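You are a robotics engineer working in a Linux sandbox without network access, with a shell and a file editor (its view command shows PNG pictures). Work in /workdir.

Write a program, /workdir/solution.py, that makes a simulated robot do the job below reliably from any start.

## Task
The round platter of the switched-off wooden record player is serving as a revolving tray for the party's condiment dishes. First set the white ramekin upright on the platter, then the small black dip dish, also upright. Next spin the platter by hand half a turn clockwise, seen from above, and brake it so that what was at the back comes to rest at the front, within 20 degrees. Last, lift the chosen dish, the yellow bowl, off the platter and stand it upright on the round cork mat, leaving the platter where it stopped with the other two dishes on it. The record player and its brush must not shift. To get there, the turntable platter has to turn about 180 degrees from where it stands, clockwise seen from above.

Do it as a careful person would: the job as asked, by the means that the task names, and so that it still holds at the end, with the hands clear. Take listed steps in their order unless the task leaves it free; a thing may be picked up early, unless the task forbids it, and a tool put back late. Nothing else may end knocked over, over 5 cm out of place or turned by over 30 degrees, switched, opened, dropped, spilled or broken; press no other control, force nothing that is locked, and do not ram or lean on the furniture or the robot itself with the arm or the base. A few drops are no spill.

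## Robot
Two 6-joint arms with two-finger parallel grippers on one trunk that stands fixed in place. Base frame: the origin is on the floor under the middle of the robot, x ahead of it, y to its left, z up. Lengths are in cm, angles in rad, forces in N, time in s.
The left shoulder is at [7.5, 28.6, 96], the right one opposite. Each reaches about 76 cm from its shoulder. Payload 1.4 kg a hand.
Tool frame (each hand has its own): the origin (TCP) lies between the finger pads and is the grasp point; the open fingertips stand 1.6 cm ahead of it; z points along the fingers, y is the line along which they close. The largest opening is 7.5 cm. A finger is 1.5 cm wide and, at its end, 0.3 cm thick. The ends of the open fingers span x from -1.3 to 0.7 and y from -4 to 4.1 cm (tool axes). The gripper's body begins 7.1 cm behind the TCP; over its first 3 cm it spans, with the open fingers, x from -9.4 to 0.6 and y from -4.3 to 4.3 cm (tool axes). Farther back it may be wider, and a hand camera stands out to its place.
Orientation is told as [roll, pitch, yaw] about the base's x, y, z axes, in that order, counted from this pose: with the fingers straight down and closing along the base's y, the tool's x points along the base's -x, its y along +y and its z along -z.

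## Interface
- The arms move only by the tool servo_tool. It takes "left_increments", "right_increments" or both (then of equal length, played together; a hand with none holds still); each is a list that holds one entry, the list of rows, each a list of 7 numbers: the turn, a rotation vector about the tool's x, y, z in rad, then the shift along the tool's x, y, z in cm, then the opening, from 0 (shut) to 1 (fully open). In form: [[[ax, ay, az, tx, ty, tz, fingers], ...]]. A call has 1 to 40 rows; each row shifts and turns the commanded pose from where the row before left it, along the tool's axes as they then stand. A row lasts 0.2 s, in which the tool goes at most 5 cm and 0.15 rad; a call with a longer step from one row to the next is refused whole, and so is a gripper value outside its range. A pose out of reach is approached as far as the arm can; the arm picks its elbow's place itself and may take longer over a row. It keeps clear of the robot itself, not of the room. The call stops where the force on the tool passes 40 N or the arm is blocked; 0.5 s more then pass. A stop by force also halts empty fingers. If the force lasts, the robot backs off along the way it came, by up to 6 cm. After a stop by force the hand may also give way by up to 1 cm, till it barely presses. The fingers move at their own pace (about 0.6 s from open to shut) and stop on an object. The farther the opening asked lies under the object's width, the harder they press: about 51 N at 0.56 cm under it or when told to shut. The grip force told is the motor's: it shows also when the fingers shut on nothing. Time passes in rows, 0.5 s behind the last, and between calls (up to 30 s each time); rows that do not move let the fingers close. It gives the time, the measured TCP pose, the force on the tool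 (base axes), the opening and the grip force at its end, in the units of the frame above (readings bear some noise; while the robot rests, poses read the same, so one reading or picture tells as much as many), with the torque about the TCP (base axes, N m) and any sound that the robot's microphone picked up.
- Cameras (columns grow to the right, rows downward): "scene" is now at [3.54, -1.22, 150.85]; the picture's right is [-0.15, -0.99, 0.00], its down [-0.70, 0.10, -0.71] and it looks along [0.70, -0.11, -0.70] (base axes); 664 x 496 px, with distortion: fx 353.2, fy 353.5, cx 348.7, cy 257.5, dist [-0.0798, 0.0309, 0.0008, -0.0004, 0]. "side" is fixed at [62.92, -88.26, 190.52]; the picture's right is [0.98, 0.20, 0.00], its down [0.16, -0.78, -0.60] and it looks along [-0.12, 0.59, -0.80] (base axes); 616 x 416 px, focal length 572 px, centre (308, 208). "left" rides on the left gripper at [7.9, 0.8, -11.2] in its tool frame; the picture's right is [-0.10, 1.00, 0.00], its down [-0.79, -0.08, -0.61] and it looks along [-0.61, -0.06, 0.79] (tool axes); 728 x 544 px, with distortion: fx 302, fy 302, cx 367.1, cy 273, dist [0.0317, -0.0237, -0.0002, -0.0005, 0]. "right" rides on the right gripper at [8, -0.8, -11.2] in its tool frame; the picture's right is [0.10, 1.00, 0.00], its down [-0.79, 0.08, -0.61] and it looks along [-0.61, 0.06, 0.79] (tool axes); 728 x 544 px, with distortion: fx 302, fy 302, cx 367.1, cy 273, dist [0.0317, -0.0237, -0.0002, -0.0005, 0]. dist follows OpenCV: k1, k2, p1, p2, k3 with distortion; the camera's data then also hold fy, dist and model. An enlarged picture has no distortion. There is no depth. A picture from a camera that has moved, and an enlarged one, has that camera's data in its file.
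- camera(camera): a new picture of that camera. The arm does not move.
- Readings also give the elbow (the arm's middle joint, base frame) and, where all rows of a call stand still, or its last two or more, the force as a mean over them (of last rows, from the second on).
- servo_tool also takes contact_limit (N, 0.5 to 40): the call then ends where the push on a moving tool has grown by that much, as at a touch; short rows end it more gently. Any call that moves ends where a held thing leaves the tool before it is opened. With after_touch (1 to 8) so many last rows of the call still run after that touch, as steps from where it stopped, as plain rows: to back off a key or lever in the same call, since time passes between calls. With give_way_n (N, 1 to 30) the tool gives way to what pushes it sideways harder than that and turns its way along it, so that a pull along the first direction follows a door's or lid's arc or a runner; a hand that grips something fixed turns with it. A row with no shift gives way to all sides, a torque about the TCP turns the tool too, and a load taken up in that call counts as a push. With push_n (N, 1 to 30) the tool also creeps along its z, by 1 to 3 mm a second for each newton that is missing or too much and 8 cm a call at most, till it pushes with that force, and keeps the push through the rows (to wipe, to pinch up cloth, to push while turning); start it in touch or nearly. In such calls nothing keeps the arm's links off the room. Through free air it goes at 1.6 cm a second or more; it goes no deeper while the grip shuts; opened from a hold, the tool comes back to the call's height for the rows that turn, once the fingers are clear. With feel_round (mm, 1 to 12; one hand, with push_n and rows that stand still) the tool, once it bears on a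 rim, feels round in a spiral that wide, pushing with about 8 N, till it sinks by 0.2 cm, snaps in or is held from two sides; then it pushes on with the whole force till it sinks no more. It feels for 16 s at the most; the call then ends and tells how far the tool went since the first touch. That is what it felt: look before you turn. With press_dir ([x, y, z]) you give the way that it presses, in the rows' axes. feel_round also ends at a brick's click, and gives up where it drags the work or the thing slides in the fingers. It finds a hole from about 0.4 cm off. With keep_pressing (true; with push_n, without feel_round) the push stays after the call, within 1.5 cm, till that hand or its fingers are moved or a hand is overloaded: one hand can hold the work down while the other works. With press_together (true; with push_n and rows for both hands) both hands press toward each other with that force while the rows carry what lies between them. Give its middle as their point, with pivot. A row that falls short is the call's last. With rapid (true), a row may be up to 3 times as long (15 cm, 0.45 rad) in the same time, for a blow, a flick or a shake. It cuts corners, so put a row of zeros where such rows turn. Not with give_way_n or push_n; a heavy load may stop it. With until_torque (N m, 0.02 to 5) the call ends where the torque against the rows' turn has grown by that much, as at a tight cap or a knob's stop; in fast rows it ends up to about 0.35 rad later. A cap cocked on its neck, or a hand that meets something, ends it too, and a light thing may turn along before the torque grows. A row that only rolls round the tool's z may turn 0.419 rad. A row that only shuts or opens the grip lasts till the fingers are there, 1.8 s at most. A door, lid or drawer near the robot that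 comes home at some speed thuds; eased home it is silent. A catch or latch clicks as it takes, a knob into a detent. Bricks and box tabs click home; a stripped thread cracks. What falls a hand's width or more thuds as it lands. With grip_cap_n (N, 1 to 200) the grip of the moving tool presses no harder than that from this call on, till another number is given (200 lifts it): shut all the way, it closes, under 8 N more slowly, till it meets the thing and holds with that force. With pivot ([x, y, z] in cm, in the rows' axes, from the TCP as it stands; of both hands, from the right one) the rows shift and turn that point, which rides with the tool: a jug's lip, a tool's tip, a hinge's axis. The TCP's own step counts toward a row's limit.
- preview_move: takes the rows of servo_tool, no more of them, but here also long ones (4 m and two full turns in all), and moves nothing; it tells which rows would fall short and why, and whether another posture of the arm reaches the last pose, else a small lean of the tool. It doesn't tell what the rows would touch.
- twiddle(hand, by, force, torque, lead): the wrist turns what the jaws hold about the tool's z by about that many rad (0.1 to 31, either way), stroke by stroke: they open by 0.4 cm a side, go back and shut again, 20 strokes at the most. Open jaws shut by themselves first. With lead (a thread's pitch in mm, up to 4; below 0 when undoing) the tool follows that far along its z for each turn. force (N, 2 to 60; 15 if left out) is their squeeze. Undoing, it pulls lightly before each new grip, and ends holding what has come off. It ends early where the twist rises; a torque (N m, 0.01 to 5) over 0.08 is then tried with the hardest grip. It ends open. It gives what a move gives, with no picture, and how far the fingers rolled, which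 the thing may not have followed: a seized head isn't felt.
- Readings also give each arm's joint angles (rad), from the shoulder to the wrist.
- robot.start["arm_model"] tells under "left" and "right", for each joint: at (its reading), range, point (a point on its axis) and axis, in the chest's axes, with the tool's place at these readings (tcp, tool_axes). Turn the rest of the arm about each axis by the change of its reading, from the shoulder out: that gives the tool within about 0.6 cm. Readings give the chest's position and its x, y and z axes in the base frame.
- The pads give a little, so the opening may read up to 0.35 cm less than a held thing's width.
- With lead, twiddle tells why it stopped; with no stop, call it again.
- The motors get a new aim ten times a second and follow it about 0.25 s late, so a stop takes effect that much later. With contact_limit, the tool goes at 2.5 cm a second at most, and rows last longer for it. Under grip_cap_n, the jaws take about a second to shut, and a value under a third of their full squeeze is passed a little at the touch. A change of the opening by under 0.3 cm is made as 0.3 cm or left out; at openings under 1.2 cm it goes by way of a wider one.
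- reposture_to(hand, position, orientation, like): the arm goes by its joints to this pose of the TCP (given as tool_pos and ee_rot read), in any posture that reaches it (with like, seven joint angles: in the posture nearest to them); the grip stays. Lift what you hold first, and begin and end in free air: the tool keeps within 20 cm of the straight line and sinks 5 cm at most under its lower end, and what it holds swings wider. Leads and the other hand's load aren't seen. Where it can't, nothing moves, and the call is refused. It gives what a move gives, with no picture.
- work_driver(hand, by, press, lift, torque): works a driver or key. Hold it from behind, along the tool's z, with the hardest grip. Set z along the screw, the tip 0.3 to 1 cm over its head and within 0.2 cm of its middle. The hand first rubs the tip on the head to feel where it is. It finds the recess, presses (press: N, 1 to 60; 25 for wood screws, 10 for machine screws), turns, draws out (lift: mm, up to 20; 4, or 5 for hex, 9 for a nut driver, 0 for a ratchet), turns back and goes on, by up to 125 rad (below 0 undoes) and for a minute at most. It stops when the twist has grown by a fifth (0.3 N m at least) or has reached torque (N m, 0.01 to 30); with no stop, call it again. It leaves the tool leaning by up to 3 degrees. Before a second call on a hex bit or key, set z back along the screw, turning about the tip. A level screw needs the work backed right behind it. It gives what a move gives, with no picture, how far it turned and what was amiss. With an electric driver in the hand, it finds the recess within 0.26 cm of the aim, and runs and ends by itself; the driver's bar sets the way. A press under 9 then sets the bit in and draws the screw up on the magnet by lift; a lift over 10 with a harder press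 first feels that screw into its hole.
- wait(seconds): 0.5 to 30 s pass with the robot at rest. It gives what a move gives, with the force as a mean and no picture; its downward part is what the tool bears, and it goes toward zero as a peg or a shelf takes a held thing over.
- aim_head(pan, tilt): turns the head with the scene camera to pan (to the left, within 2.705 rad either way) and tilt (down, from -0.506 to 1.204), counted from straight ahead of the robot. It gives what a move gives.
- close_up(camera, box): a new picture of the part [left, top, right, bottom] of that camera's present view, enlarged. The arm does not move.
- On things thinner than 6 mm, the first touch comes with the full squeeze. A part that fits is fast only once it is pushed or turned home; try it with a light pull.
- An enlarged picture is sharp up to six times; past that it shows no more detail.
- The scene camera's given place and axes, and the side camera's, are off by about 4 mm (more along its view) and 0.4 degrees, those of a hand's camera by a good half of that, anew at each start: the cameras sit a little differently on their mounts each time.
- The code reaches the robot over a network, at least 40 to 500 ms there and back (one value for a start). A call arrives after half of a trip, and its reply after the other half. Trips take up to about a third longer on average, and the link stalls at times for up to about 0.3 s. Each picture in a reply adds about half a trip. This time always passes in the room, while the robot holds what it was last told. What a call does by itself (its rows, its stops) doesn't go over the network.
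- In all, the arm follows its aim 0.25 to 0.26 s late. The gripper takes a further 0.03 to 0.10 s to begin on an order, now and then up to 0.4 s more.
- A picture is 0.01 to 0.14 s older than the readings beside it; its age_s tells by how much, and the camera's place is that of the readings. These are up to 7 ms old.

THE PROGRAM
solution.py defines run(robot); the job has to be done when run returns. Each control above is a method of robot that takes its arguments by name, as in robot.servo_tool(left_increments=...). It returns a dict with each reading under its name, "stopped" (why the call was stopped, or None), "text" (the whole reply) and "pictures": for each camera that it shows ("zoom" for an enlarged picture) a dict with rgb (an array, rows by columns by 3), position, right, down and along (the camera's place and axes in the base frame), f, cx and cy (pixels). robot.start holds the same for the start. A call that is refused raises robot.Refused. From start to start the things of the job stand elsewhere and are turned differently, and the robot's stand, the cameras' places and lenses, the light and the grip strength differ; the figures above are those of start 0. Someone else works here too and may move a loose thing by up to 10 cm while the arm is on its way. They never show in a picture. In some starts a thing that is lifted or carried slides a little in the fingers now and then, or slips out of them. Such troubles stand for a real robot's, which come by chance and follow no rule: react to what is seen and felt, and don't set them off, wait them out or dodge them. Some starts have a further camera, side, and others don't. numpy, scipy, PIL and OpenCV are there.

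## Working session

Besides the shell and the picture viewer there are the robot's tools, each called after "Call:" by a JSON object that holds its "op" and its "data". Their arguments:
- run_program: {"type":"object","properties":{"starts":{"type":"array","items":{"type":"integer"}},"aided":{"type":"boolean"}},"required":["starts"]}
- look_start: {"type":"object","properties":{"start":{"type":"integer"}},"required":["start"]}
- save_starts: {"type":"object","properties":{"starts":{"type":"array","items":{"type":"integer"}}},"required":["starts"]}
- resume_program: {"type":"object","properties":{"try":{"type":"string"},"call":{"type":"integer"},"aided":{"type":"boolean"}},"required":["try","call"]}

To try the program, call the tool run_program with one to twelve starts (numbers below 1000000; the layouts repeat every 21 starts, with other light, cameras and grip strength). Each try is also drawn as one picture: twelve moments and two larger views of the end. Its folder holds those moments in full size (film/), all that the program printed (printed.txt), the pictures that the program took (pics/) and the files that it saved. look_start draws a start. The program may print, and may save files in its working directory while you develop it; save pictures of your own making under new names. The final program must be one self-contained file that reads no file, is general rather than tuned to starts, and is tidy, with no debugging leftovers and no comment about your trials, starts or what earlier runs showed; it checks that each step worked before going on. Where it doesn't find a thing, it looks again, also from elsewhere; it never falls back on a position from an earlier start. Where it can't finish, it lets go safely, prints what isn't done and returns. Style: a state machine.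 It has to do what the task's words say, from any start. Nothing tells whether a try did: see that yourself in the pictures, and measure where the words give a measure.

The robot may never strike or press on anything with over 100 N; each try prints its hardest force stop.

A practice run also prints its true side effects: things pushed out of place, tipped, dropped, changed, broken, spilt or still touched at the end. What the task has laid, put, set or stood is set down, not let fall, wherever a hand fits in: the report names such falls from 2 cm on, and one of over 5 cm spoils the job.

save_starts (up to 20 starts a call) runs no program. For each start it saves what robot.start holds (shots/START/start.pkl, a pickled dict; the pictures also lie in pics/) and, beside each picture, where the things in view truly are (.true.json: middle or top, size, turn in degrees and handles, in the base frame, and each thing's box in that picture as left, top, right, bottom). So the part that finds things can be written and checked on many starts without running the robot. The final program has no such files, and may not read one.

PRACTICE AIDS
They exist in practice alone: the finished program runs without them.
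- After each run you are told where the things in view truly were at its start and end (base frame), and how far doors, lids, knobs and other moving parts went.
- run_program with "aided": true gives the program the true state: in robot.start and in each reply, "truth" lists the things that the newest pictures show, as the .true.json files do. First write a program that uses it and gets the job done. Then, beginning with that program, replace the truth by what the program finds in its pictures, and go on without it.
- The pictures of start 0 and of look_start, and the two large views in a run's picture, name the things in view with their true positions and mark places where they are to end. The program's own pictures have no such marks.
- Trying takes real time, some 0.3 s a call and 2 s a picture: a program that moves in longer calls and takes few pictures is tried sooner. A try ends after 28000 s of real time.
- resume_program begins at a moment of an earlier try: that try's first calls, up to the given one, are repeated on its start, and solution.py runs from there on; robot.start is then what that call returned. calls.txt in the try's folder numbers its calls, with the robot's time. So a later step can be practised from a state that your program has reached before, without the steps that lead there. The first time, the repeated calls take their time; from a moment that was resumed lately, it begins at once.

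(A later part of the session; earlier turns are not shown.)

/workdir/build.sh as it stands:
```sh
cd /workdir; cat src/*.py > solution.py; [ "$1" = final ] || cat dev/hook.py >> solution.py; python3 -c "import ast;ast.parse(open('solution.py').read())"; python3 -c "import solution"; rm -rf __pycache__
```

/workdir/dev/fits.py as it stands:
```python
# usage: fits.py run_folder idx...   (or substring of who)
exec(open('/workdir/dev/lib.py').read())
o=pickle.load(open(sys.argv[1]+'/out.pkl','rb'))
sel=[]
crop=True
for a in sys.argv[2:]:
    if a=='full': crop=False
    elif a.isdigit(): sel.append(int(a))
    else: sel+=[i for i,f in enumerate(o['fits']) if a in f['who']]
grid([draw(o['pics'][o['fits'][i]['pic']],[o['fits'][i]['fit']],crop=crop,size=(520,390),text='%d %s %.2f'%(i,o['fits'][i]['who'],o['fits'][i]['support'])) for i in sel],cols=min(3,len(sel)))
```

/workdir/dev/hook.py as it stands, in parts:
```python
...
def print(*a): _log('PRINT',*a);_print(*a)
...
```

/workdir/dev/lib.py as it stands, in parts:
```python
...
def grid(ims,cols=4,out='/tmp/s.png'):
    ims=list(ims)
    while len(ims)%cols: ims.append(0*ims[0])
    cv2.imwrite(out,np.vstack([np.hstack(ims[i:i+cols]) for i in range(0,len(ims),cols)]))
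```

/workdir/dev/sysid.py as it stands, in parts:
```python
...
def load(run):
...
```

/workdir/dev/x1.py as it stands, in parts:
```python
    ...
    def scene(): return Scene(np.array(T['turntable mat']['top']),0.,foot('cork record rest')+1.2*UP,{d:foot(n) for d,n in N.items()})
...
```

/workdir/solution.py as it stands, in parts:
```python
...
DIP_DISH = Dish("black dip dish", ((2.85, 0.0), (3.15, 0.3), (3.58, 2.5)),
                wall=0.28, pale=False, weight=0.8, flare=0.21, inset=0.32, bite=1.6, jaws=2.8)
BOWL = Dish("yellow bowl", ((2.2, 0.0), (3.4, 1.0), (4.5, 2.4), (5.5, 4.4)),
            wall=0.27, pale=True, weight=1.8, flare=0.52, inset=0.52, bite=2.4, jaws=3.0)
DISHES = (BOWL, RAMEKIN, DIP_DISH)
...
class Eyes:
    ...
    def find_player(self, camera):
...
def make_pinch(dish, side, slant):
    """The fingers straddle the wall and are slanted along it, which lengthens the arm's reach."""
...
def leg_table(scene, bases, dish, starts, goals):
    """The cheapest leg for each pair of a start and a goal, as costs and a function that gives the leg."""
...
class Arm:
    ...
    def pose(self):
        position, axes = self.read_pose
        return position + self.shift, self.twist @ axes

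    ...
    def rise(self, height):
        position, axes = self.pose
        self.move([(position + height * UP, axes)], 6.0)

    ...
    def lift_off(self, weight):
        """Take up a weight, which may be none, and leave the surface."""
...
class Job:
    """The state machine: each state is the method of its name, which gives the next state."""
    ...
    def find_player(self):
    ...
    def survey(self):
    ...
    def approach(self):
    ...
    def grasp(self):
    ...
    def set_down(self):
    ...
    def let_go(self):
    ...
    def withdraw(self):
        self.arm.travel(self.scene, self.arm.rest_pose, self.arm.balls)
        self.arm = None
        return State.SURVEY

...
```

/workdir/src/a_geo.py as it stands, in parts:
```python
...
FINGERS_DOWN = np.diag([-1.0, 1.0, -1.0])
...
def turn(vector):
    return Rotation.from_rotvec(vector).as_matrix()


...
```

Call:
{"op": "run_program", "data": {"starts": [9,7]}}

```text
start 9: the program crashed; ended at 4 s after 1 calls; force stops 0; side effects: none; picture: runs/012_start9/film.png
truly, at the start (base frame, cm): ramekin middle [50.7, -13.2, 76.1], turned -175.0 degrees; turntable mat top [63.0, 19.5, 81.8], turned 90.0 degrees; dip dish middle [49.7, -26.1, 75.2], turned 115.0 degrees; turntable platter middle [63.0, 19.5, 81.0], turned to -0.0 degrees (shut 0.0, open 360.0); olive bowl middle [70.5, 17.0, 84.0], turned 90.0 degrees; cork record rest middle [71.6, -23.4, 74.6], turned -32.0 degrees; record brush middle [57.4, 43.8, 76.1], turned 20.0 degrees; record player middle [63.0, 15.0, 78.4], turned -90.0 degrees; record speed dial middle [50.5, -1.5, 80.9], turned to 0.0 degrees (shut 0.0, open 120.0); cue lever middle [67.3, -4.5, 83.9], turned to 59.9 degrees (shut 0.0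, open 60.0); tone arm middle [69.3, -0.5, 84.5], turned to 0.0 degrees (shut 0.0, open 28.0)
truly, at the end (base frame, cm): ramekin middle [50.7, -13.2, 76.1], turned -175.0 degrees; turntable mat top [63.0, 19.5, 81.8], turned 90.0 degrees; dip dish middle [49.7, -26.1, 75.2], turned 115.0 degrees; turntable platter middle [63.0, 19.5, 81.0], turned to -0.0 degrees (shut 0.0, open 360.0); olive bowl middle [70.5, 17.0, 84.0], turned 90.0 degrees; cork record rest middle [71.6, -23.4, 74.6], turned -32.0 degrees; record brush middle [57.4, 43.8, 76.1], turned 20.0 degrees; record player middle [63.0, 15.0, 78.4], turned -90.0 degrees; record speed dial middle [50.5, -1.5, 80.9], turned to 0.0 degrees (shut 0.0, open 120.0); cue lever middle [67.3, -4.5, 83.9], turned to 59.9 degrees (shut 0.0, open 60.0); tone arm middle [69.3, -0.5, 84.5], turned to 0.0 degrees (shut 0.0, open 28.0)
truly, parts that move: turntable platter turns from 0 (shut) to 360 (open) degrees: -0 at the start, -0 to -0 on the way, -0 at the end; record speed dial turns from 0 (shut) to 120 (open) degrees: 0 at the start, 0 to 0 on the way, 0 at the end; cue lever turns from 0 (shut) to 60 (open) degrees: 59.9 at the start, 59.9 to 59.9 on the way, 59.9 at the end; tone arm turns from 0 (shut) to 28 (open) degrees: 0 at the start, 0 to 0 on the way, 0 at the end
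Traceback (most recent call last):
  File "solution.py", line 1465, in run
    try: _run(robot)
         ~~~~^^^^^^^
  File "solution.py", line 1403, in run
    Job(robot).run()
    ~~~~~~~~~~~~~~^^
  File "solution.py", line 1131, in run
    state = getattr(self, state.name.lower())()
  File "solution.py", line 1425, in _g
    try: r=f(self,*a,**k)
           ~^^^^^^^^^^^^^
  File "solution.py", line 1149, in find_player
    arm.move([arm.rest_pose])
    ~~~~~~~~^^^^^^^^^^^^^^^^^
  File "solution.py", line 1425, in _g
    try: r=f(self,*a,**k)
           ~^^^^^^^^^^^^^
  File "solution.py", line 1008, in move
    self.drive(np.vstack([angles[0], angles]), np.vstack([leads, leads[-1]]), np.full(len(leads) + 1, self.load))
    ~~~~~~~~~~^^^^^^^^^^^^^^^^^^^^^^^^^^^^^^^^^^^^^^^^^^^^^^^^^^^^^^^^^^^^^^^^^^^^^^^^^^^^^^^^^^^^^^^^^^^^^^^^^^^
  File "solution.py", line 992, in drive
    self.send(moves[first:first + MOST_ROWS])
    ~~~~~~~~~^^^^^^^^^^^^^^^^^^^^^^^^^^^^^^^^
  File "solution.py", line 1429, in _g
    after(self,r,*a,**k);return r
    ~~~~~^^^^^^^^^^^^^^^
  File "solution.py", line 1435, in _sent
    _log('      ',s.hand[0],'rows',len(moves),s.pose[0],'Fz',s.force[2],'open',s.opening,s.reading[s.hand+'_finger_force'],extra or '')
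                                                             ^^^^^^^
AttributeError: 'Arm' object has no attribute 'force'

start 7: the program crashed; ended at 4 s after 1 calls; force stops 0; side effects: none; picture: runs/012_start7/film.png
truly, at the start (base frame, cm): ramekin middle [52.0, -12.0, 76.1], turned 90.0 degrees; turntable mat top [63.0, 19.5, 81.8], turned 90.0 degrees; dip dish middle [50.6, -23.6, 75.2], turned -99.0 degrees; turntable platter middle [63.0, 19.5, 81.0], turned to -0.0 degrees (shut 0.0, open 360.0); olive bowl middle [70.5, 17.0, 84.0], turned 90.0 degrees; cork record rest middle [70.0, -18.0, 74.6], turned 90.0 degrees; record brush middle [50.4, 43.4, 76.1], turned -29.0 degrees; record player middle [63.0, 15.0, 78.4], turned -90.0 degrees; record speed dial middle [50.5, -1.5, 80.9], turned to 0.0 degrees (shut 0.0, open 120.0); cue lever middle [67.3, -4.5, 83.9], turned to 59.9 degrees (shut 0.0, open 60.0); tone arm middle [69.3, -0.5, 84.5], turned to 0.0 degrees (shut 0.0, open 28.0)
truly, at the end (base frame, cm): ramekin middle [52.0, -12.0, 76.1], turned 90.0 degrees; turntable mat top [63.0, 19.5, 81.8], turned 90.0 degrees; dip dish middle [50.6, -23.6, 75.2], turned -99.0 degrees; turntable platter middle [63.0, 19.5, 81.0], turned to -0.0 degrees (shut 0.0, open 360.0); olive bowl middle [70.5, 17.0, 84.0], turned 90.0 degrees; cork record rest middle [70.0, -18.0, 74.6], turned 90.0 degrees; record brush middle [50.4, 43.4, 76.1], turned -29.0 degrees; record player middle [63.0, 15.0, 78.4], turned -90.0 degrees
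truly, parts that move: turntable platter turns from 0 (shut) to 360 (open) degrees: -0 at the start, -0 to -0 on the way, -0 at the end; record speed dial turns from 0 (shut) to 120 (open) degrees: 0 at the start, 0 to 0 on the way, 0 at the end; cue lever turns from 0 (shut) to 60 (open) degrees: 59.9 at the start, 59.9 to 59.9 on the way, 59.9 at the end; tone arm turns from 0 (shut) to 28 (open) degrees: 0 at the start, 0 to 0 on the way, 0 at the end
Traceback (most recent call last):
  File "solution.py", line 1465, in run
    try: _run(robot)
         ~~~~^^^^^^^
  File "solution.py", line 1403, in run
    Job(robot).run()
    ~~~~~~~~~~~~~~^^
  File "solution.py", line 1131, in run
    state = getattr(self, state.name.lower())()
  File "solution.py", line 1425, in _g
    try: r=f(self,*a,**k)
           ~^^^^^^^^^^^^^
  File "solution.py", line 1149, in find_player
    arm.move([arm.rest_pose])
    ~~~~~~~~^^^^^^^^^^^^^^^^^
  File "solution.py", line 1425, in _g
    try: r=f(self,*a,**k)
           ~^^^^^^^^^^^^^
  File "solution.py", line 1008, in move
    self.drive(np.vstack([angles[0], angles]), np.vstack([leads, leads[-1]]), np.full(len(leads) + 1, self.load))
    ~~~~~~~~~~^^^^^^^^^^^^^^^^^^^^^^^^^^^^^^^^^^^^^^^^^^^^^^^^^^^^^^^^^^^^^^^^^^^^^^^^^^^^^^^^^^^^^^^^^^^^^^^^^^^
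  File "solution.py", line 992, in drive
    self.send(moves[first:first + MOST_ROWS])
    ~~~~~~~~~^^^^^^^^^^^^^^^^^^^^^^^^^^^^^^^^
  File "solution.py", line 1429, in _g
    after(self,r,*a,**k);return r
    ~~~~~^^^^^^^^^^^^^^^
  File "solution.py", line 1435, in _sent
    _log('      ',s.hand[0],'rows',len(moves),s.pose[0],'Fz',s.force[2],'open',s.opening,s.reading[s.hand+'_finger_force'],extra or '')
                                                             ^^^^^^^
AttributeError: 'Arm' object has no attribute 'force'
```

```bash
cd /workdir && sed -i "s/s.force\[2\]/s.reading[s.hand+'_wrist_force'][2]/" dev/hook.py && sh build.sh
```

```text
(no output)
```

Call:
{"op": "run_program", "data": {"starts": [9]}}

```text
start 9: the program ran to its end; ended at 249 s after 167 calls; force stops 0; side effects: ramekin was dropped, not set down; picture: runs/013_start9/film.png
truly, at the start (base frame, cm): ramekin middle [50.7, -13.2, 76.1], turned -175.0 degrees; turntable mat top [63.0, 19.5, 81.8], turned 90.0 degrees; dip dish middle [49.7, -26.1, 75.2], turned 115.0 degrees; turntable platter middle [63.0, 19.5, 81.0], turned to -0.0 degrees (shut 0.0, open 360.0); olive bowl middle [70.5, 17.0, 84.0], turned 90.0 degrees; cork record rest middle [71.6, -23.4, 74.6], turned -32.0 degrees; record brush middle [57.4, 43.8, 76.1], turned 20.0 degrees; record player middle [63.0, 15.0, 78.4], turned -90.0 degrees; record speed dial middle [50.5, -1.5, 80.9], turned to 0.0 degrees (shut 0.0, open 120.0); cue lever middle [67.3, -4.5, 83.9], turned to 59.9 degrees (shut 0.0, open 60.0); tone arm middle [69.3, -0.5, 84.5], turned to 0.0 degrees (shut 0.0, open 28.0)
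truly, at the end (base frame, cm): ramekin middle [20.5, 6.1, 6.7], turned 130.0 degrees; turntable mat top [63.0, 19.5, 81.8], turned 90.0 degrees; dip dish middle [49.7, -26.1, 75.2], turned 115.0 degrees; turntable platter middle [63.0, 19.5, 81.0], turned to -0.0 degrees (shut 0.0, open 360.0); olive bowl middle [70.5, 17.0, 84.0], turned 90.0 degrees; cork record rest middle [71.6, -23.4, 74.6], turned -32.0 degrees; record brush middle [57.4, 43.8, 76.1], turned 20.0 degrees; record player middle [63.0, 15.0, 78.4], turned -90.0 degrees
truly, parts that move: turntable platter turns from 0 (shut) to 360 (open) degrees: -0 at the start, -0 to -0 on the way, -0 at the end; record speed dial turns from 0 (shut) to 120 (open) degrees: 0 at the start, 0 to 0 on the way, 0 at the end; cue lever turns from 0 (shut) to 60 (open) degrees: 59.9 at the start, 59.9 to 59.9 on the way, 59.9 at the end; tone arm turns from 0 (shut) to 28 (open) degrees: 0 at the start, 0 to 0 on the way, 0 at the end; arm lift slides from 0 (shut) to 8 (open) mm: 8 at the start, 8 to 8 on the way, 8 at the end; sideboard top drawer slides from 0 (shut) to 288 (open) mm: 0 at the start, 0 to 0 on the way, 0 at the end; sideboard third drawer slides from 0 (shut) to 288 (open) mm: 0 at the start, 0 to 0 on the way, 0 at the end
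CARRY: stopped in row 9 (left hand): the held thing left the tool; the commanded pose is now the measured one
CHOOSE: the white ramekin is not to be seen standing anywhere
CHOOSE: the white ramekin is not to be seen standing anywhere
CHOOSE: the white ramekin is not to be seen standing anywhere
CHOOSE: the white ramekin is not to be seen standing anywhere
CHOOSE: the white ramekin is not to be seen standing anywhere
CHOOSE: the white ramekin is not to be seen standing anywhere
CHOOSE: the white ramekin is not to be seen standing anywhere
CHOOSE: the white ramekin is not to be seen standing anywhere
CHOOSE: the white ramekin is not to be seen standing anywhere
Not done: the ramekin does not stand on the platter; the dip dish does not stand on the platter; the platter has turned 0 of 180 degrees; the yellow bowl does not stand on the cork mat.
```

```bash
cd /workdir && sed 's/  */ /g' runs/013_start9/log.txt | cut -c1-170 | grep -v -- '-> [CSW][HUI]'
```

```text
 4.0 l rows 17 [ 25.15 45.93 98.97] Fz -1.8 open 7.5 0.0 err [ 0.01 -0.19 -0.04] 0.3
 7.8 r rows 16 [ 25.02 -46. 98.93] Fz -3.2 open 7.5 0.1 err [-0.12 0.1 -0.08] 0.4
 7.8 SCENE [ 63.27 19.8 81.36] yaw 0.1 mat [ 71.97 -23.2 74.76] bowl [ 70.65 17.29 81.36] 0; ramekin [ 51.06 -12.99 73.56] 0; dish [ 50.01 -25.95 73.56] 0; angle 0.0
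 7.8 LEG white ramekin left cost 0 side -1 slant 40 take 210 put 255 [ 58.58 25.81 81.36]
 7.8 -> APPROACH
 23.9 l rows 31 [ 46.48 -12.91 84.47] Fz 0.0 open 3.22 0.0 err [-0.4 0.55 -0.41] 0.9
 23.9 fit#30 calibrate<approach sup 0.88 d [ 0.58 0.25 -0.57] rot [ 2.87 1.16 0. ]
 23.9 CAL left True shift [-0.6 -0.22 0.57] twist [-2.87 -1.16 0. ]
 31.6 l rows 8 [ 48.03 -15.16 80.89] Fz 1.1 open 3.22 0.1 err [ 0.29 -0.35 0.23] 0.8
 33.0 l rows 4 [ 47.81 -14.87 80.83] Fz -1.1 open 3.22 0.1 err [ 0.07 -0.06 0.17] 0.1
 33.0 fit#31 calibrate<approach sup 0.80 d [-0.02 -0.07 0.07] rot [ 0.04 -0.84 -0.04]
 33.0 CAL left True shift [-0.57 -0.15 0.49] twist [-2.91 -0.32 0.02]
 33.0 -> GRASP
 36.4 l rows 11 [ 48.08 -14.55 76.98] Fz 1.9 open 3.22 0.0 err [ 0.14 0.15 0.01] 0.3
 37.6 l rows 2 [ 48.17 -14.49 76.98] Fz 1.7 open 0.69 53.1 
 37.6 -> LIFT
 39.0 l rows 4 [ 48.27 -14.75 77.19] Fz -3.4 open 0.69 53.5 bear 2.50 rose 0.21 load 2.21
 40.0 l rows 2 [ 48.71 -15.23 78. ] Fz -3.0 open 0.69 53.4 bear 2.91 rose 0.81 load 1.81
 41.8 l rows 6 [ 47.69 -14.68 79.57] Fz -4.4 open 0.69 53.3 err [-0.25 0.02 -0.2 ] 0.5
 41.8 fit#32 best_of<held_well<lift sup 0.60 d [ 0.12 -0.38 -0.02] rot [ 1.25 1.37 0.07]
 41.8 fit#33 best_of<held_well<lift sup 0.61 d [ 0.12 -0.39 0.96] rot [ 1.46 1.3 0.06]
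 41.8 fit#34 best_of<held_well<lift sup 0.64 d [ 0.16 -0.43 1.94] rot [ 1.5 1.48 0.07]
 41.8 fit#35 best_of<held_well<lift sup 0.60 d [ 0.15 -0.42 0.95] rot [ 1.32 1.32 0.06]
 41.8 HOLD True bite 2.39
 41.8 -> CARRY
 46.2 l rows 31 [ 45.62 -12.18 93.07] Fz 0.4 open 0.0 38.1 ['heard: thud', 'stopped in row 9 (left hand): the held thing left the tool; the commanded pose is now the meas
 46.2 PRINT CARRY: stopped in row 9 (left hand): the held thing left the tool; the commanded pose is now the measured one
 47.0 l rows 1 [ 45.62 -12.17 93.07] Fz 0.1 open 0.0 38.3 
 48.4 l rows 4 [ 45.97 -12.51 93.76] Fz -1.7 open 0.0 37.8 bear 1.20 rose 0.69 load 0.24
 49.4 l rows 2 [ 46.22 -12.63 94.3 ] Fz -2.6 open 0.0 38.3 bear 0.94 rose 0.54 load 0.21
 50.8 l rows 4 [ 46.11 -12.61 94.86] Fz -2.9 open 0.0 38.0 err [-0.11 0.02 -0.44] 0.1
 57.6 l rows 31 [ 25.35 46.07 99.28] Fz -0.5 open 0.0 38.5 err [ 0.2 -0.05 0.27] 0.4
 57.6 SCENE [ 63.27 19.8 81.36] yaw 0.1 mat [ 71.97 -23.21 74.76] bowl [ 70.64 17.23 81.36] 0; dish [ 49.98 -25.91 73.56] 0; angle -0.4
 57.6 PRINT CHOOSE: the white ramekin is not to be seen standing anywhere
 57.6 SCENE [ 63.27 19.8 81.36] yaw 0.1 mat [ 71.96 -23.19 74.76] bowl [ 70.65 17.29 81.36] 0; dish [ 50. -25.92 73.56] 0; angle -0.0
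 57.6 PRINT CHOOSE: the white ramekin is not to be seen standing anywhere
 57.6 SCENE [ 63.27 19.8 81.36] yaw 0.1 mat [ 71.93 -23.19 74.76] bowl [ 70.65 17.23 81.36] 0; dish [ 50.03 -25.99 73.56] 0; angle -0.5
 57.6 PRINT CHOOSE: the white ramekin is not to be seen standing anywhere
 57.6 SCENE [ 63.27 19.8 81.36] yaw 0.1 mat [ 72.11 -23.16 74.76] bowl [ 70.67 17.27 81.36] 0; dish [ 50.07 -25.89 73.56] 0; angle -0.1
 57.6 PRINT CHOOSE: the white ramekin is not to be seen standing anywhere
 57.6 SCENE [ 63.27 19.8 81.36] yaw 0.1 mat [ 71.96 -23.21 74.76] bowl [ 70.67 17.25 81.36] 0; dish [ 50.01 -25.92 73.56] 0; angle -0.2
 57.6 PRINT CHOOSE: the white ramekin is not to be seen standing anywhere
 57.6 SCENE [ 63.27 19.8 81.36] yaw 0.1 mat [ 71.96 -23.21 74.76] bowl [ 70.63 17.26 81.36] 0; dish [ 50. -25.91 73.56] 0; angle -0.3
 57.6 PRINT CHOOSE: the white ramekin is not to be seen standing anywhere
 57.6 SCENE [ 63.27 19.8 81.36] yaw 0.1 mat [ 71.93 -23.19 74.76] bowl [ 70.69 17.29 81.36] 0; dish [ 49.98 -25.97 73.56] 0; angle 0.1
 57.6 PRINT CHOOSE: the white ramekin is not to be seen standing anywhere
 57.6 SCENE [ 63.27 19.8 81.36] yaw 0.1 mat [ 71.96 -23.22 74.76] bowl [ 70.65 17.27 81.36] 0; dish [ 50.04 -25.93 73.56] 0; angle -0.1
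 57.6 PRINT CHOOSE: the white ramekin is not to be seen standing anywhere
 57.6 SCENE [ 63.27 19.8 81.36] yaw 0.1 mat [ 71.96 -23.21 74.76] bowl [ 70.65 17.23 81.36] 0; dish [ 50. -25.94 73.56] 0; angle -0.5
 57.6 PRINT CHOOSE: the white ramekin is not to be seen standing anywhere
 57.6 SCENE [ 63.27 19.8 81.36] yaw 0.1 mat [ 71.93 -23.18 74.76] bowl [ 70.64 17.29 81.36] 0; dish [ 50.01 -25.99 73.56] 0; angle -0.1
 57.6 -> REPORT
 57.6 PRINT Not done: the ramekin does not stand on the platter; the dip dish does not stand on the platter; the platter has turned 0 of 180 degrees; the yellow bowl does
 57.6 -> DONE
```

```bash
cd /workdir && ls runs/013_start9/film runs/013_start9/pics | head -30; sed -n 8,24p runs/013_start9/calls.txt | tr '\n' ';'; python3 dev/fits.py runs/013_start9 full 31 32; python3 - <<'EOF'
exec(open('/workdir/dev/lib.py').read())
o=pickle.load(open('runs/013_start9/out.pkl','rb'))
R=[e for e in o['raw'] if e['hand']=='left']
i=[k for k,e in enumerate(R) if e['reading']['stopped']][0]
r=R[i-1]['reading'];p=np.array(r['left_tool_pos']);A=Rotation.from_euler('xyz',r['left_ee_rot']).as_matrix()@FINGERS_DOWN
for mv in R[i]['moves'][:20]:
    p=p+A@mv[3:];A=A@turn(mv[:3]);print(p,end=' ')
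print(R[i]['reading']['text'])
EOF
```

```text
runs/013_start9/film:
00_0s.png
01_24s.png
02_47s.png
03_77s.png
04_88s.png
05_107s.png
06_121s.png
07_141s.png
08_161s.png
09_198s.png
10_224s.png
11_249s.png

runs/013_start9/pics:
000_left.json
000_left.png
000_right.json
000_right.png
000_scene.json
000_scene.png
000_side.json
000_side.png
005_scene.json
005_scene.png
006_zoom.json
006_zoom.png
008_scene.json
008_scene.png
009_zoom.json
8 12.6 s close_up;9 12.8 s close_up;10 23.9 s servo_tool;11 24.0 s close_up;12 24.3 s close_up;13 29.0 s camera;14 31.6 s servo_tool;15 33.0 s servo_tool;16 33.1 s camera;17 36.4 s servo_tool;18 37.6 s servo_tool;19 39.0 s servo_tool;20 40.0 s servo_tool;21 41.8 s servo_tool;22 41.8 s camera;23 46.2 s servo_tool;24 47.0 s servo_tool;[ 48.14 -14.4   78.87] [ 47.92 -14.16  79.17] [ 47.72 -13.91  80.2 ] [ 47.4  -13.53  81.74] [ 46.99 -13.04  83.8 ] [ 46.57 -12.55  85.86] [ 46.21 -12.12  88.03] [ 45.89 -11.73  90.31] [ 45.63 -11.16  92.47] [ 45.57 -10.41  93.93] [46.92 -8.69 93.77] [48.21 -6.93 93.77] [49.43 -5.11 93.77] [50.58 -3.26 93.78] [51.66 -1.35 93.79] [ 52.66   0.59  93.81] [ 53.58   2.58  93.82] [ 54.42   4.6   93.85] [ 55.18   6.65  93.87] [ 55.85   8.73  93.9 ] time_s: 46.2
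left_tool_pos: [46.19, -12.03, 92.58]
left_ee_rot: [0.124, -0.693, -1.127]
left_wrist_force: [-0.2, -0.1, 0.4]
left_ft_torque: [0.01, 0.05, 0.01]
left_opening: 0.0
left_finger_force: 38.1
left_joint angles: [0.801, 0.791, 0.0, 1.052, 0.6, 1.484, -0.25]
left_elbow: [20.4, 15.09, 114.6]
right_tool_pos: [25.04, -45.99, 98.93]
right_ee_rot: [-0.005, 0.005, -0.698]
right_wrist_force: [0.4, -0.2, 0.0]
right_ft_torque: [-0.01, -0.01, 0.01]
right_opening: 7.5
right_finger_force: 0.0
right_joint angles: [-0.696, 0.082, 0.0, 1.705, 1.36, 1.576, 0.003]
right_elbow: [9.21, -32.7, 122.28]
left joints allow a turn about the tool's z of: [1.745, -2.269]
chest position: [0.02, 0.01, 96.01]
chest axes: [[1.0, 0.0, 0.0], [0.0, 1.0, 0.0], [0.0, 0.0, 1.0]]
head pan, tilt: [-0.084, 0.878]
heard: thud
stopped in row 9 (left hand): the held thing left the tool; the commanded pose is now the measured one
```

View /workdir/runs/013_start9/film.png

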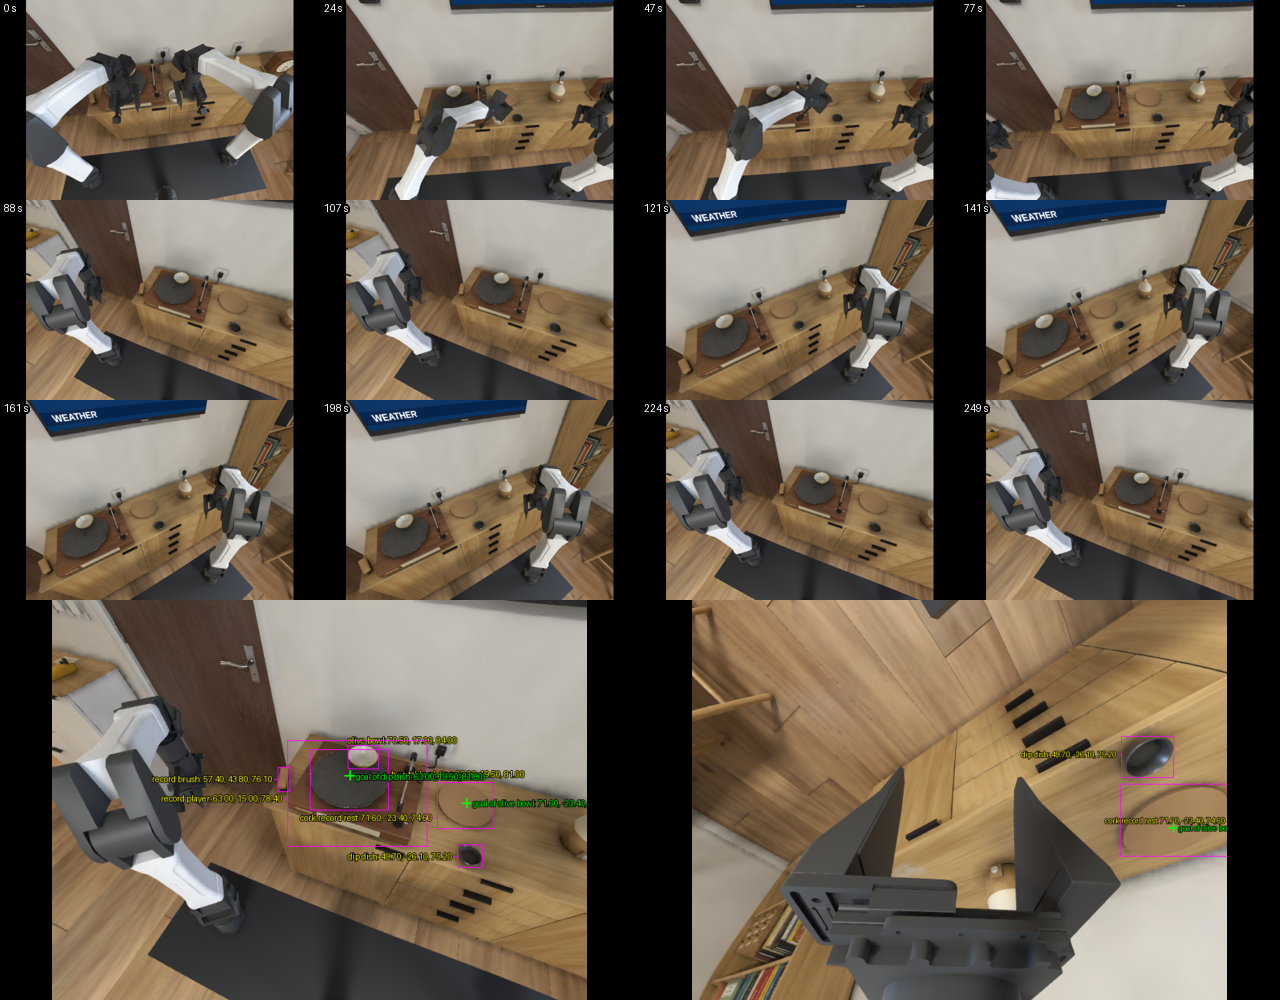

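```bash
cd /workdir && python3 - <<'EOF'
import pickle,numpy as np
o=pickle.load(open('runs/013_start9/out.pkl','rb'))
R=[e for e in o['raw'] if e['hand']=='left']
i=[k for k,e in enumerate(R) if e['reading']['stopped']][0]
rows=[[*map(float,m),0.0] for m in R[i]['moves']]
open('solution.py','w').write('''
import pickle,time
ROWS=%r
def run(robot):
    P=[]
    def show(r):
        c=robot.camera(camera='left');P.append(c['pictures']['left']['rgb'])
        t=[x for x in (c['truth'] if isinstance(c['truth'],list) else c['truth'].values()) if x.get('name')=='ramekin']
        print(r['time_s'],r['left_tool_pos'],r['left_opening'],r['left_finger_force'],r.get('stopped'),[(x['centre'],x['size']) for x in t])
    show(robot.start)
    for a,b in ((0,4),(4,5),(5,6),(6,7),(7,10)):
        show(robot.servo_tool(left_increments=[ROWS[a:b]]))
    pickle.dump(P,open('out.pkl','wb'))
'''%rows)
EOF
cat dev/base.py | head -20; python3 -c "
import json;d=json.load(open('shots/9/pics/000_scene.true.json'));print(str(d)[:500])"
```

```text
import numpy as np, cv2, pickle
from scipy.spatial.transform import Rotation as Rot
np.set_printoptions(precision=2,suppress=True,linewidth=200)
DOWN=np.diag([-1.,1.,-1.])
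def rpy(r): return Rot.from_euler('xyz',r).as_matrix()@DOWN
def to_rpy(R): return Rot.from_matrix(R@DOWN).as_euler('xyz')
def project(pic,P):
    P=np.asarray(P,float)-pic['position']
    z=P@pic['along'];x=P@pic['right']/z;y=P@pic['down']/z
    d=pic.get('dist')
    if d is not None:
        r2=x*x+y*y;k=1+d[0]*r2+d[1]*r2**2+d[4]*r2**3
        x,y=x*k+2*d[2]*x*y+d[3]*(r2+2*x*x),y*k+d[2]*(r2+2*y*y)+2*d[3]*x*y
    return np.stack([pic['f']*x+pic['cx'],pic.get('fy',pic['f'])*y+pic['cy']],-1)
def rows_to(p0,R0,p1,R1,g,step=3.,turn=.12):
    rv=Rot.from_matrix(R0.T@R1).as_rotvec()
    n=int(max(1,np.ceil(np.linalg.norm(p1-p0)/step),np.ceil(np.linalg.norm(rv)/turn)))
    rows=[];R=R0
    for i in range(n):
        rows.append([*map(float,rv/n),*map(float,R.T@(p1-p0)/n),float(g)])
{'time_s': 0.0, 'things': [{'name': 'ramekin', 'centre': [50.7, -13.2, 76.1], 'size': [8.0, 8.0, 4.2], 'yaw': -175.0, 'tilt': 0, 'foot_top_z': [74.0, 78.2], 'box': [354, 223, 374, 254]}, {'name': 'turntable mat', 'top': [63.0, 19.5, 81.8], 'size': [28.0, 28.0], 'yaw': 90.0}, {'name': 'dip dish', 'centre': [49.7, -26.1, 75.2], 'size': [7.2, 7.2, 2.5], 'yaw': 115.0, 'tilt': 0, 'foot_top_z': [74.0, 76.5], 'box': [404, 243, 421, 250]}, {'name': 'turntable platter', 'centre': [63.0, 19.5, 81.0], 'mov
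```

```bash
cd /workdir && sed -i "s/(x\['centre'\],x\['size'\])/(x['centre'],x.get('tilt'))/; s/    show(robot.start)/    show(robot.servo_tool(left_increments=[[[0.0]*7]]))/" solution.py && grep -n "truth" dev/x1.py | head -3
```

```text
16:        T.update({t['name']:t for t in r['truth']});return r
26:        out.append(dict(tag=tag,dish=N[d],zoom=z,hand=h,pose=a.read_pose,truth=dict(T),opening=a.opening,side=a.hand))
```

Call:
{"op": "resume_program", "data": {"try": "013_start9", "call": 22, "aided": true}}

```text
start 9: the program ran to its end; ended at 49 s after 12 calls; force stops 0; side effects: ramekin tipped; ramekin was dropped, not set down; picture: runs/014_start9/film.png
truly, at the start (base frame, cm): ramekin middle [50.7, -13.2, 76.1], turned -175.0 degrees; turntable mat top [63.0, 19.5, 81.8], turned 90.0 degrees; dip dish middle [49.7, -26.1, 75.2], turned 115.0 degrees; turntable platter middle [63.0, 19.5, 81.0], turned to -0.0 degrees (shut 0.0, open 360.0); olive bowl middle [70.5, 17.0, 84.0], turned 90.0 degrees; cork record rest middle [71.6, -23.4, 74.6], turned -32.0 degrees; record brush middle [57.4, 43.8, 76.1], turned 20.0 degrees; record player middle [63.0, 15.0, 78.4], turned -90.0 degrees; record speed dial middle [50.5, -1.5, 80.9], turned to 0.0 degrees (shut 0.0, open 120.0); cue lever middle [67.3, -4.5, 83.9], turned to 59.9 degrees (shut 0.0, open 60.0); tone arm middle [69.3, -0.5, 84.5], turned to 0.0 degrees (shut 0.0, open 28.0)
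truly, at the end (base frame, cm): ramekin middle [43.2, -106.5, 3.8], turned 93.0 degrees; turntable mat top [63.0, 19.5, 81.8], turned 90.0 degrees; dip dish middle [49.7, -26.1, 75.2], turned 115.0 degrees; turntable platter middle [63.0, 19.5, 81.0], turned to -0.0 degrees (shut 0.0, open 360.0); olive bowl middle [70.5, 17.0, 84.0], turned 90.0 degrees; cork record rest middle [71.6, -23.4, 74.6], turned -32.0 degrees; record brush middle [57.4, 43.8, 76.1], turned 20.0 degrees; record player middle [63.0, 15.0, 78.4], turned -90.0 degrees; record speed dial middle [50.5, -1.5, 80.9], turned to 0.0 degrees (shut 0.0, open 120.0); cue lever middle [67.3, -4.5, 83.9], turned to 59.9 degrees (shut 0.0, open 60.0); tone arm middle [69.3, -0.5, 84.5], turned to 0.0 degrees (shut 0.0, open 28.0); arm lift middle [74.5, -0.5, 83.0], slid to 0.8 (shut 0.0, open 0.8); sideboard top drawer middle [61.0, -37.0, 63.1], slid to 0.0 (shut 0.0, open 28.8); record player plug middle [88.8, -10.0, 82.5], turned -90.0 degrees; record player cord middle [84.6, -4.0, 75.2]
truly, parts that move: turntable platter turns from 0 (shut) to 360 (open) degrees: -0 at the start, -0 to -0 on the way, -0 at the end; record speed dial turns from 0 (shut) to 120 (open) degrees: 0 at the start, 0 to 0 on the way, 0 at the end; cue lever turns from 0 (shut) to 60 (open) degrees: 59.9 at the start, 59.9 to 59.9 on the way, 59.9 at the end; tone arm turns from 0 (shut) to 28 (open) degrees: 0 at the start, 0 to 0 on the way, 0 at the end; arm lift slides from 0 (shut) to 8 (open) mm: 8 at the start, 8 to 8 on the way, 8 at the end; sideboard top drawer slides from 0 (shut) to 288 (open) mm: 0 at the start, 0 to 0 on the way, 0 at the end; sideboard third drawer slides from 0 (shut) to 288 (open) mm: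 0 at the start, 0 to 0 on the way, 0 at the end
42.7 [48.3, -14.54, 79.08] 0.69 52.9 None [([50.6, -13.5, 78.6], 1)]
44.2 [47.75, -13.83, 82.5] 0.69 53.6 None [([50.0, -12.9, 82.1], 1)]
45.1 [47.23, -13.27, 84.64] 1.04 2.6 None [([49.2, -12.4, 83.3], 13)]
46.4 [47.43, -13.45, 85.95] 0.0 37.6 stopped in row 1 (left hand): the held thing left the tool; the commanded pose is now the measured one [([41.0, -95.4, 6.6], 99)]
47.3 [47.04, -12.97, 87.21] 0.0 38.1 None [([43.5, -105.8, 3.8], 88)]
48.6 [46.04, -11.35, 93.23] 0.0 38.4 None [([43.2, -106.5, 3.8], 92)]
```

```bash
cd /workdir && python3 - <<'EOF'
exec(open('/workdir/dev/lib.py').read())
P=pickle.load(open('runs/014_start9/out.pkl','rb'))
grid([cv2.resize(p[...,::-1],(400,300)) for p in P[:4]],4)
EOF
```

```text
(no output)
```

View /tmp/s.png

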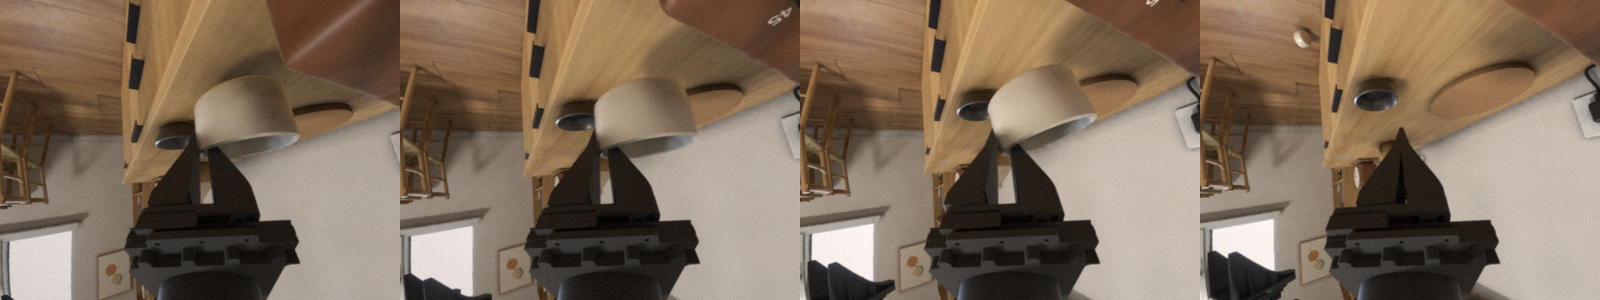

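```bash
cd /workdir && sed -i "s/left_increments=\[\[\[0.0\]\*7\]\])/left_increments=[[[0.0]*7]],grip_cap_n=15)/" solution.py && grep -n "grip_cap" solution.py
```

```text
10:    show(robot.servo_tool(left_increments=[[[0.0]*7]],grip_cap_n=15))
```

Call:
{"op": "resume_program", "data": {"try": "013_start9", "call": 22, "aided": true}}

```text
start 9: the program ran to its end; ended at 50 s after 12 calls; force stops 0; side effects: ramekin broken; ramekin was dropped, not set down; ramekin was let fall 6078 cm into its place; picture: runs/015_start9/film.png
truly, at the start (base frame, cm): ramekin middle [50.7, -13.2, 76.1], turned -175.0 degrees; turntable mat top [63.0, 19.5, 81.8], turned 90.0 degrees; dip dish middle [49.7, -26.1, 75.2], turned 115.0 degrees; turntable platter middle [63.0, 19.5, 81.0], turned to -0.0 degrees (shut 0.0, open 360.0); olive bowl middle [70.5, 17.0, 84.0], turned 90.0 degrees; cork record rest middle [71.6, -23.4, 74.6], turned -32.0 degrees; record brush middle [57.4, 43.8, 76.1], turned 20.0 degrees; record player middle [63.0, 15.0, 78.4], turned -90.0 degrees; record speed dial middle [50.5, -1.5, 80.9], turned to 0.0 degrees (shut 0.0, open 120.0); cue lever middle [67.3, -4.5, 83.9], turned to 59.9 degrees (shut 0.0, open 60.0); tone arm middle [69.3, -0.5, 84.5], turned to 0.0 degrees (shut 0.0, open 28.0)
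truly, at the end (base frame, cm): ramekin middle [-861.6, 7560.7, -6001.2], turned -35.0 degrees; turntable mat top [63.0, 19.5, 81.8], turned 90.0 degrees; dip dish middle [49.7, -26.1, 75.2], turned 115.0 degrees; turntable platter middle [63.0, 19.5, 81.0], turned to -0.0 degrees (shut 0.0, open 360.0); olive bowl middle [70.5, 17.0, 84.0], turned 90.0 degrees; cork record rest middle [71.6, -23.4, 74.6], turned -32.0 degrees; record brush middle [57.4, 43.8, 76.1], turned 20.0 degrees; record player middle [63.0, 15.0, 78.4], turned -90.0 degrees; record speed dial middle [50.5, -1.5, 80.9], turned to 0.0 degrees (shut 0.0, open 120.0); cue lever middle [67.3, -4.5, 83.9], turned to 59.9 degrees (shut 0.0, open 60.0); tone arm middle [69.3, -0.5, 84.5], turned to 0.0 degrees (shut 0.0, open 28.0); arm lift middle [74.5, -0.5, 83.0], slid to 0.8 (shut 0.0, open 0.8); sideboard top drawer middle [61.0, -37.0, 63.1], slid to 0.0 (shut 0.0, open 28.8); record player cord middle [84.6, -4.0, 75.2]; record player plug middle [88.8, -10.0, 82.5], turned -90.0 degrees
truly, parts that move: turntable platter turns from 0 (shut) to 360 (open) degrees: -0 at the start, -0 to -0 on the way, -0 at the end; record speed dial turns from 0 (shut) to 120 (open) degrees: 0 at the start, 0 to 0 on the way, 0 at the end; cue lever turns from 0 (shut) to 60 (open) degrees: 59.9 at the start, 59.9 to 59.9 on the way, 59.9 at the end; tone arm turns from 0 (shut) to 28 (open) degrees: 0 at the start, 0 to 0 on the way, 0 at the end; sideboard top drawer slides from 0 (shut) to 288 (open) mm: 0 at the start, 0 to 0 on the way, 0 at the end; arm lift slides from 0 (shut) to 8 (open) mm: 8 at the start, 8 to 8 on the way, 8 at the end; sideboard third drawer slides from 0 (shut) to 288 (open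) mm: 0 at the start, 0 to 0 on the way, 0 at the end
42.7 [48.27, -14.47, 79.07] 0.72 17.5 None [([50.5, -13.5, 78.6], 1)]
44.2 [47.7, -13.83, 82.46] 0.72 17.9 None [([50.0, -12.9, 82.0], 1)]
46.5 [47.37, -13.29, 84.96] 0.0 0.2 stopped in row 1 (left hand): the held thing left the tool; the commanded pose is now the measured one [([-861.6, 7560.7, -6001.2], 125)]
47.5 [47.35, -13.3, 85.39] 0.0 0.1 stopped in row 1 (left hand): the held thing left the tool; the commanded pose is now the measured one [([-861.6, 7560.7, -6001.2], 125)]
48.4 [46.89, -12.81, 85.94] 0.0 0.0 None [([-861.6, 7560.7, -6001.2], 125)]
49.8 [45.94, -11.17, 92.01] 0.0 0.0 None [([-861.6, 7560.7, -6001.2], 125)]
```

```bash
cd /workdir && cat > dev/x4.py <<'EOF'


def run(robot):
    global all_pinches,RAMEKIN,DISHES
    np.set_printoptions(precision=1,suppress=True,linewidth=200,sign=' ')
    if 'arm_model' not in robot.start:
        robot.start['arm_model']={h:{'point':[[6,y,-4],[8,y,0]]} for h,y in (('left',30),('right',-30))}
    robot.start.setdefault('pictures',{})
    RAMEKIN=replace(RAMEKIN,bite=BITE,inset=INSET);DISHES=(BOWL,RAMEKIN,DIP_DISH)
    all_pinches=lambda d:[make_pinch(d,s,np.radians(SLANT)) for s in (-1,1)]
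    job=Job(robot);job.find_player();P=[]
    for rep in range(REPS):
        job.survey()
        if RAMEKIN not in job.scene.dishes: break
        foot=job.scene.dishes[RAMEKIN][None]
        job.dish=RAMEKIN;job.leg=leg_table(job.scene,{HAND:job.bases[HAND]},RAMEKIN,foot,foot)[1](0,0)
        job.something_moved=lambda:False
        job.approach();job.grasp();arm=job.arm
        if CAP: arm.reading=robot.servo_tool(**{HAND+'_increments':[[[0.0]*7]]},grip_cap_n=CAP)
        def show():
            c=robot.camera(camera=HAND);P.append(c['pictures'][HAND]['rgb']);r=arm.reading
            print(r['time_s'],'z %.1f'%arm.pose[0][2],arm.opening,r[HAND+'_finger_force'],[(x['centre'],x['tilt']) for x in c['truth'] if x['name']=='ramekin'])
        try:
            arm.lift_off(1.3);show()
            for k in range(4): arm.rise(3.0);show()
            job.set_down();job.let_go()
        except Trouble as t:
            print(t);show();arm.rise(4)
        job.withdraw()
    import pickle;pickle.dump(P,open('out.pkl','wb'))
EOF
(cat src/*.py dev/x4.py; echo "HAND,SLANT,BITE,INSET,CAP,REPS='right',8,3.0,0.2,0,2") > solution.py
```

```text
(no output)
```

Call:
{"op": "resume_program", "data": {"try": "013_start9", "call": 2, "aided": true}}

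```text
start 9: the program ran to its end; ended at 53 s after 33 calls; force stops 0; side effects: ramekin is still touched; picture: runs/016_start9/film.png
truly, at the start (base frame, cm): ramekin middle [50.7, -13.2, 76.1], turned -175.0 degrees; turntable mat top [63.0, 19.5, 81.8], turned 90.0 degrees; dip dish middle [49.7, -26.1, 75.2], turned 115.0 degrees; turntable platter middle [63.0, 19.5, 81.0], turned to -0.0 degrees (shut 0.0, open 360.0); olive bowl middle [70.5, 17.0, 84.0], turned 90.0 degrees; cork record rest middle [71.6, -23.4, 74.6], turned -32.0 degrees; record brush middle [57.4, 43.8, 76.1], turned 20.0 degrees; record player middle [63.0, 15.0, 78.4], turned -90.0 degrees; record speed dial middle [50.5, -1.5, 80.9], turned to 0.0 degrees (shut 0.0, open 120.0); cue lever middle [67.3, -4.5, 83.9], turned to 59.9 degrees (shut 0.0, open 60.0); tone arm middle [69.3, -0.5, 84.5], turned to 0.0 degrees (shut 0.0, open 28.0)
truly, at the end (base frame, cm): ramekin middle [27.3, -44.7, 98.2], turned 149.0 degrees; turntable mat top [63.0, 19.5, 81.8], turned 90.0 degrees; dip dish middle [49.7, -26.1, 75.2], turned 115.0 degrees; turntable platter middle [63.0, 19.5, 81.0], turned to -0.0 degrees (shut 0.0, open 360.0); olive bowl middle [70.5, 17.0, 84.0], turned 90.0 degrees; cork record rest middle [71.6, -23.4, 74.6], turned -32.0 degrees; record brush middle [57.4, 43.8, 76.1], turned 20.0 degrees; record player middle [63.0, 15.0, 78.4], turned -90.0 degrees
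truly, parts that move: turntable platter turns from 0 (shut) to 360 (open) degrees: -0 at the start, -0 to -0 on the way, -0 at the end; record speed dial turns from 0 (shut) to 120 (open) degrees: 0 at the start, 0 to 0 on the way, 0 at the end; cue lever turns from 0 (shut) to 60 (open) degrees: 59.9 at the start, 59.9 to 59.9 on the way, 59.9 at the end; tone arm turns from 0 (shut) to 28 (open) degrees: 0 at the start, 0 to 0 on the way, 0 at the end; arm lift slides from 0 (shut) to 8 (open) mm: 8 at the start, 8 to 8 on the way, 8 at the end; sideboard top drawer slides from 0 (shut) to 288 (open) mm: 0 at the start, 0 to 0 on the way, 0 at the end; sideboard third drawer slides from 0 (shut) to 288 (open) mm: 0 at the start, 0 to 0 on the way, 0 at the end
the right hand does not come up
34.2 z 77.3 0.88 53.4 [([51.1, -13.5, 77.0], 2)]
```

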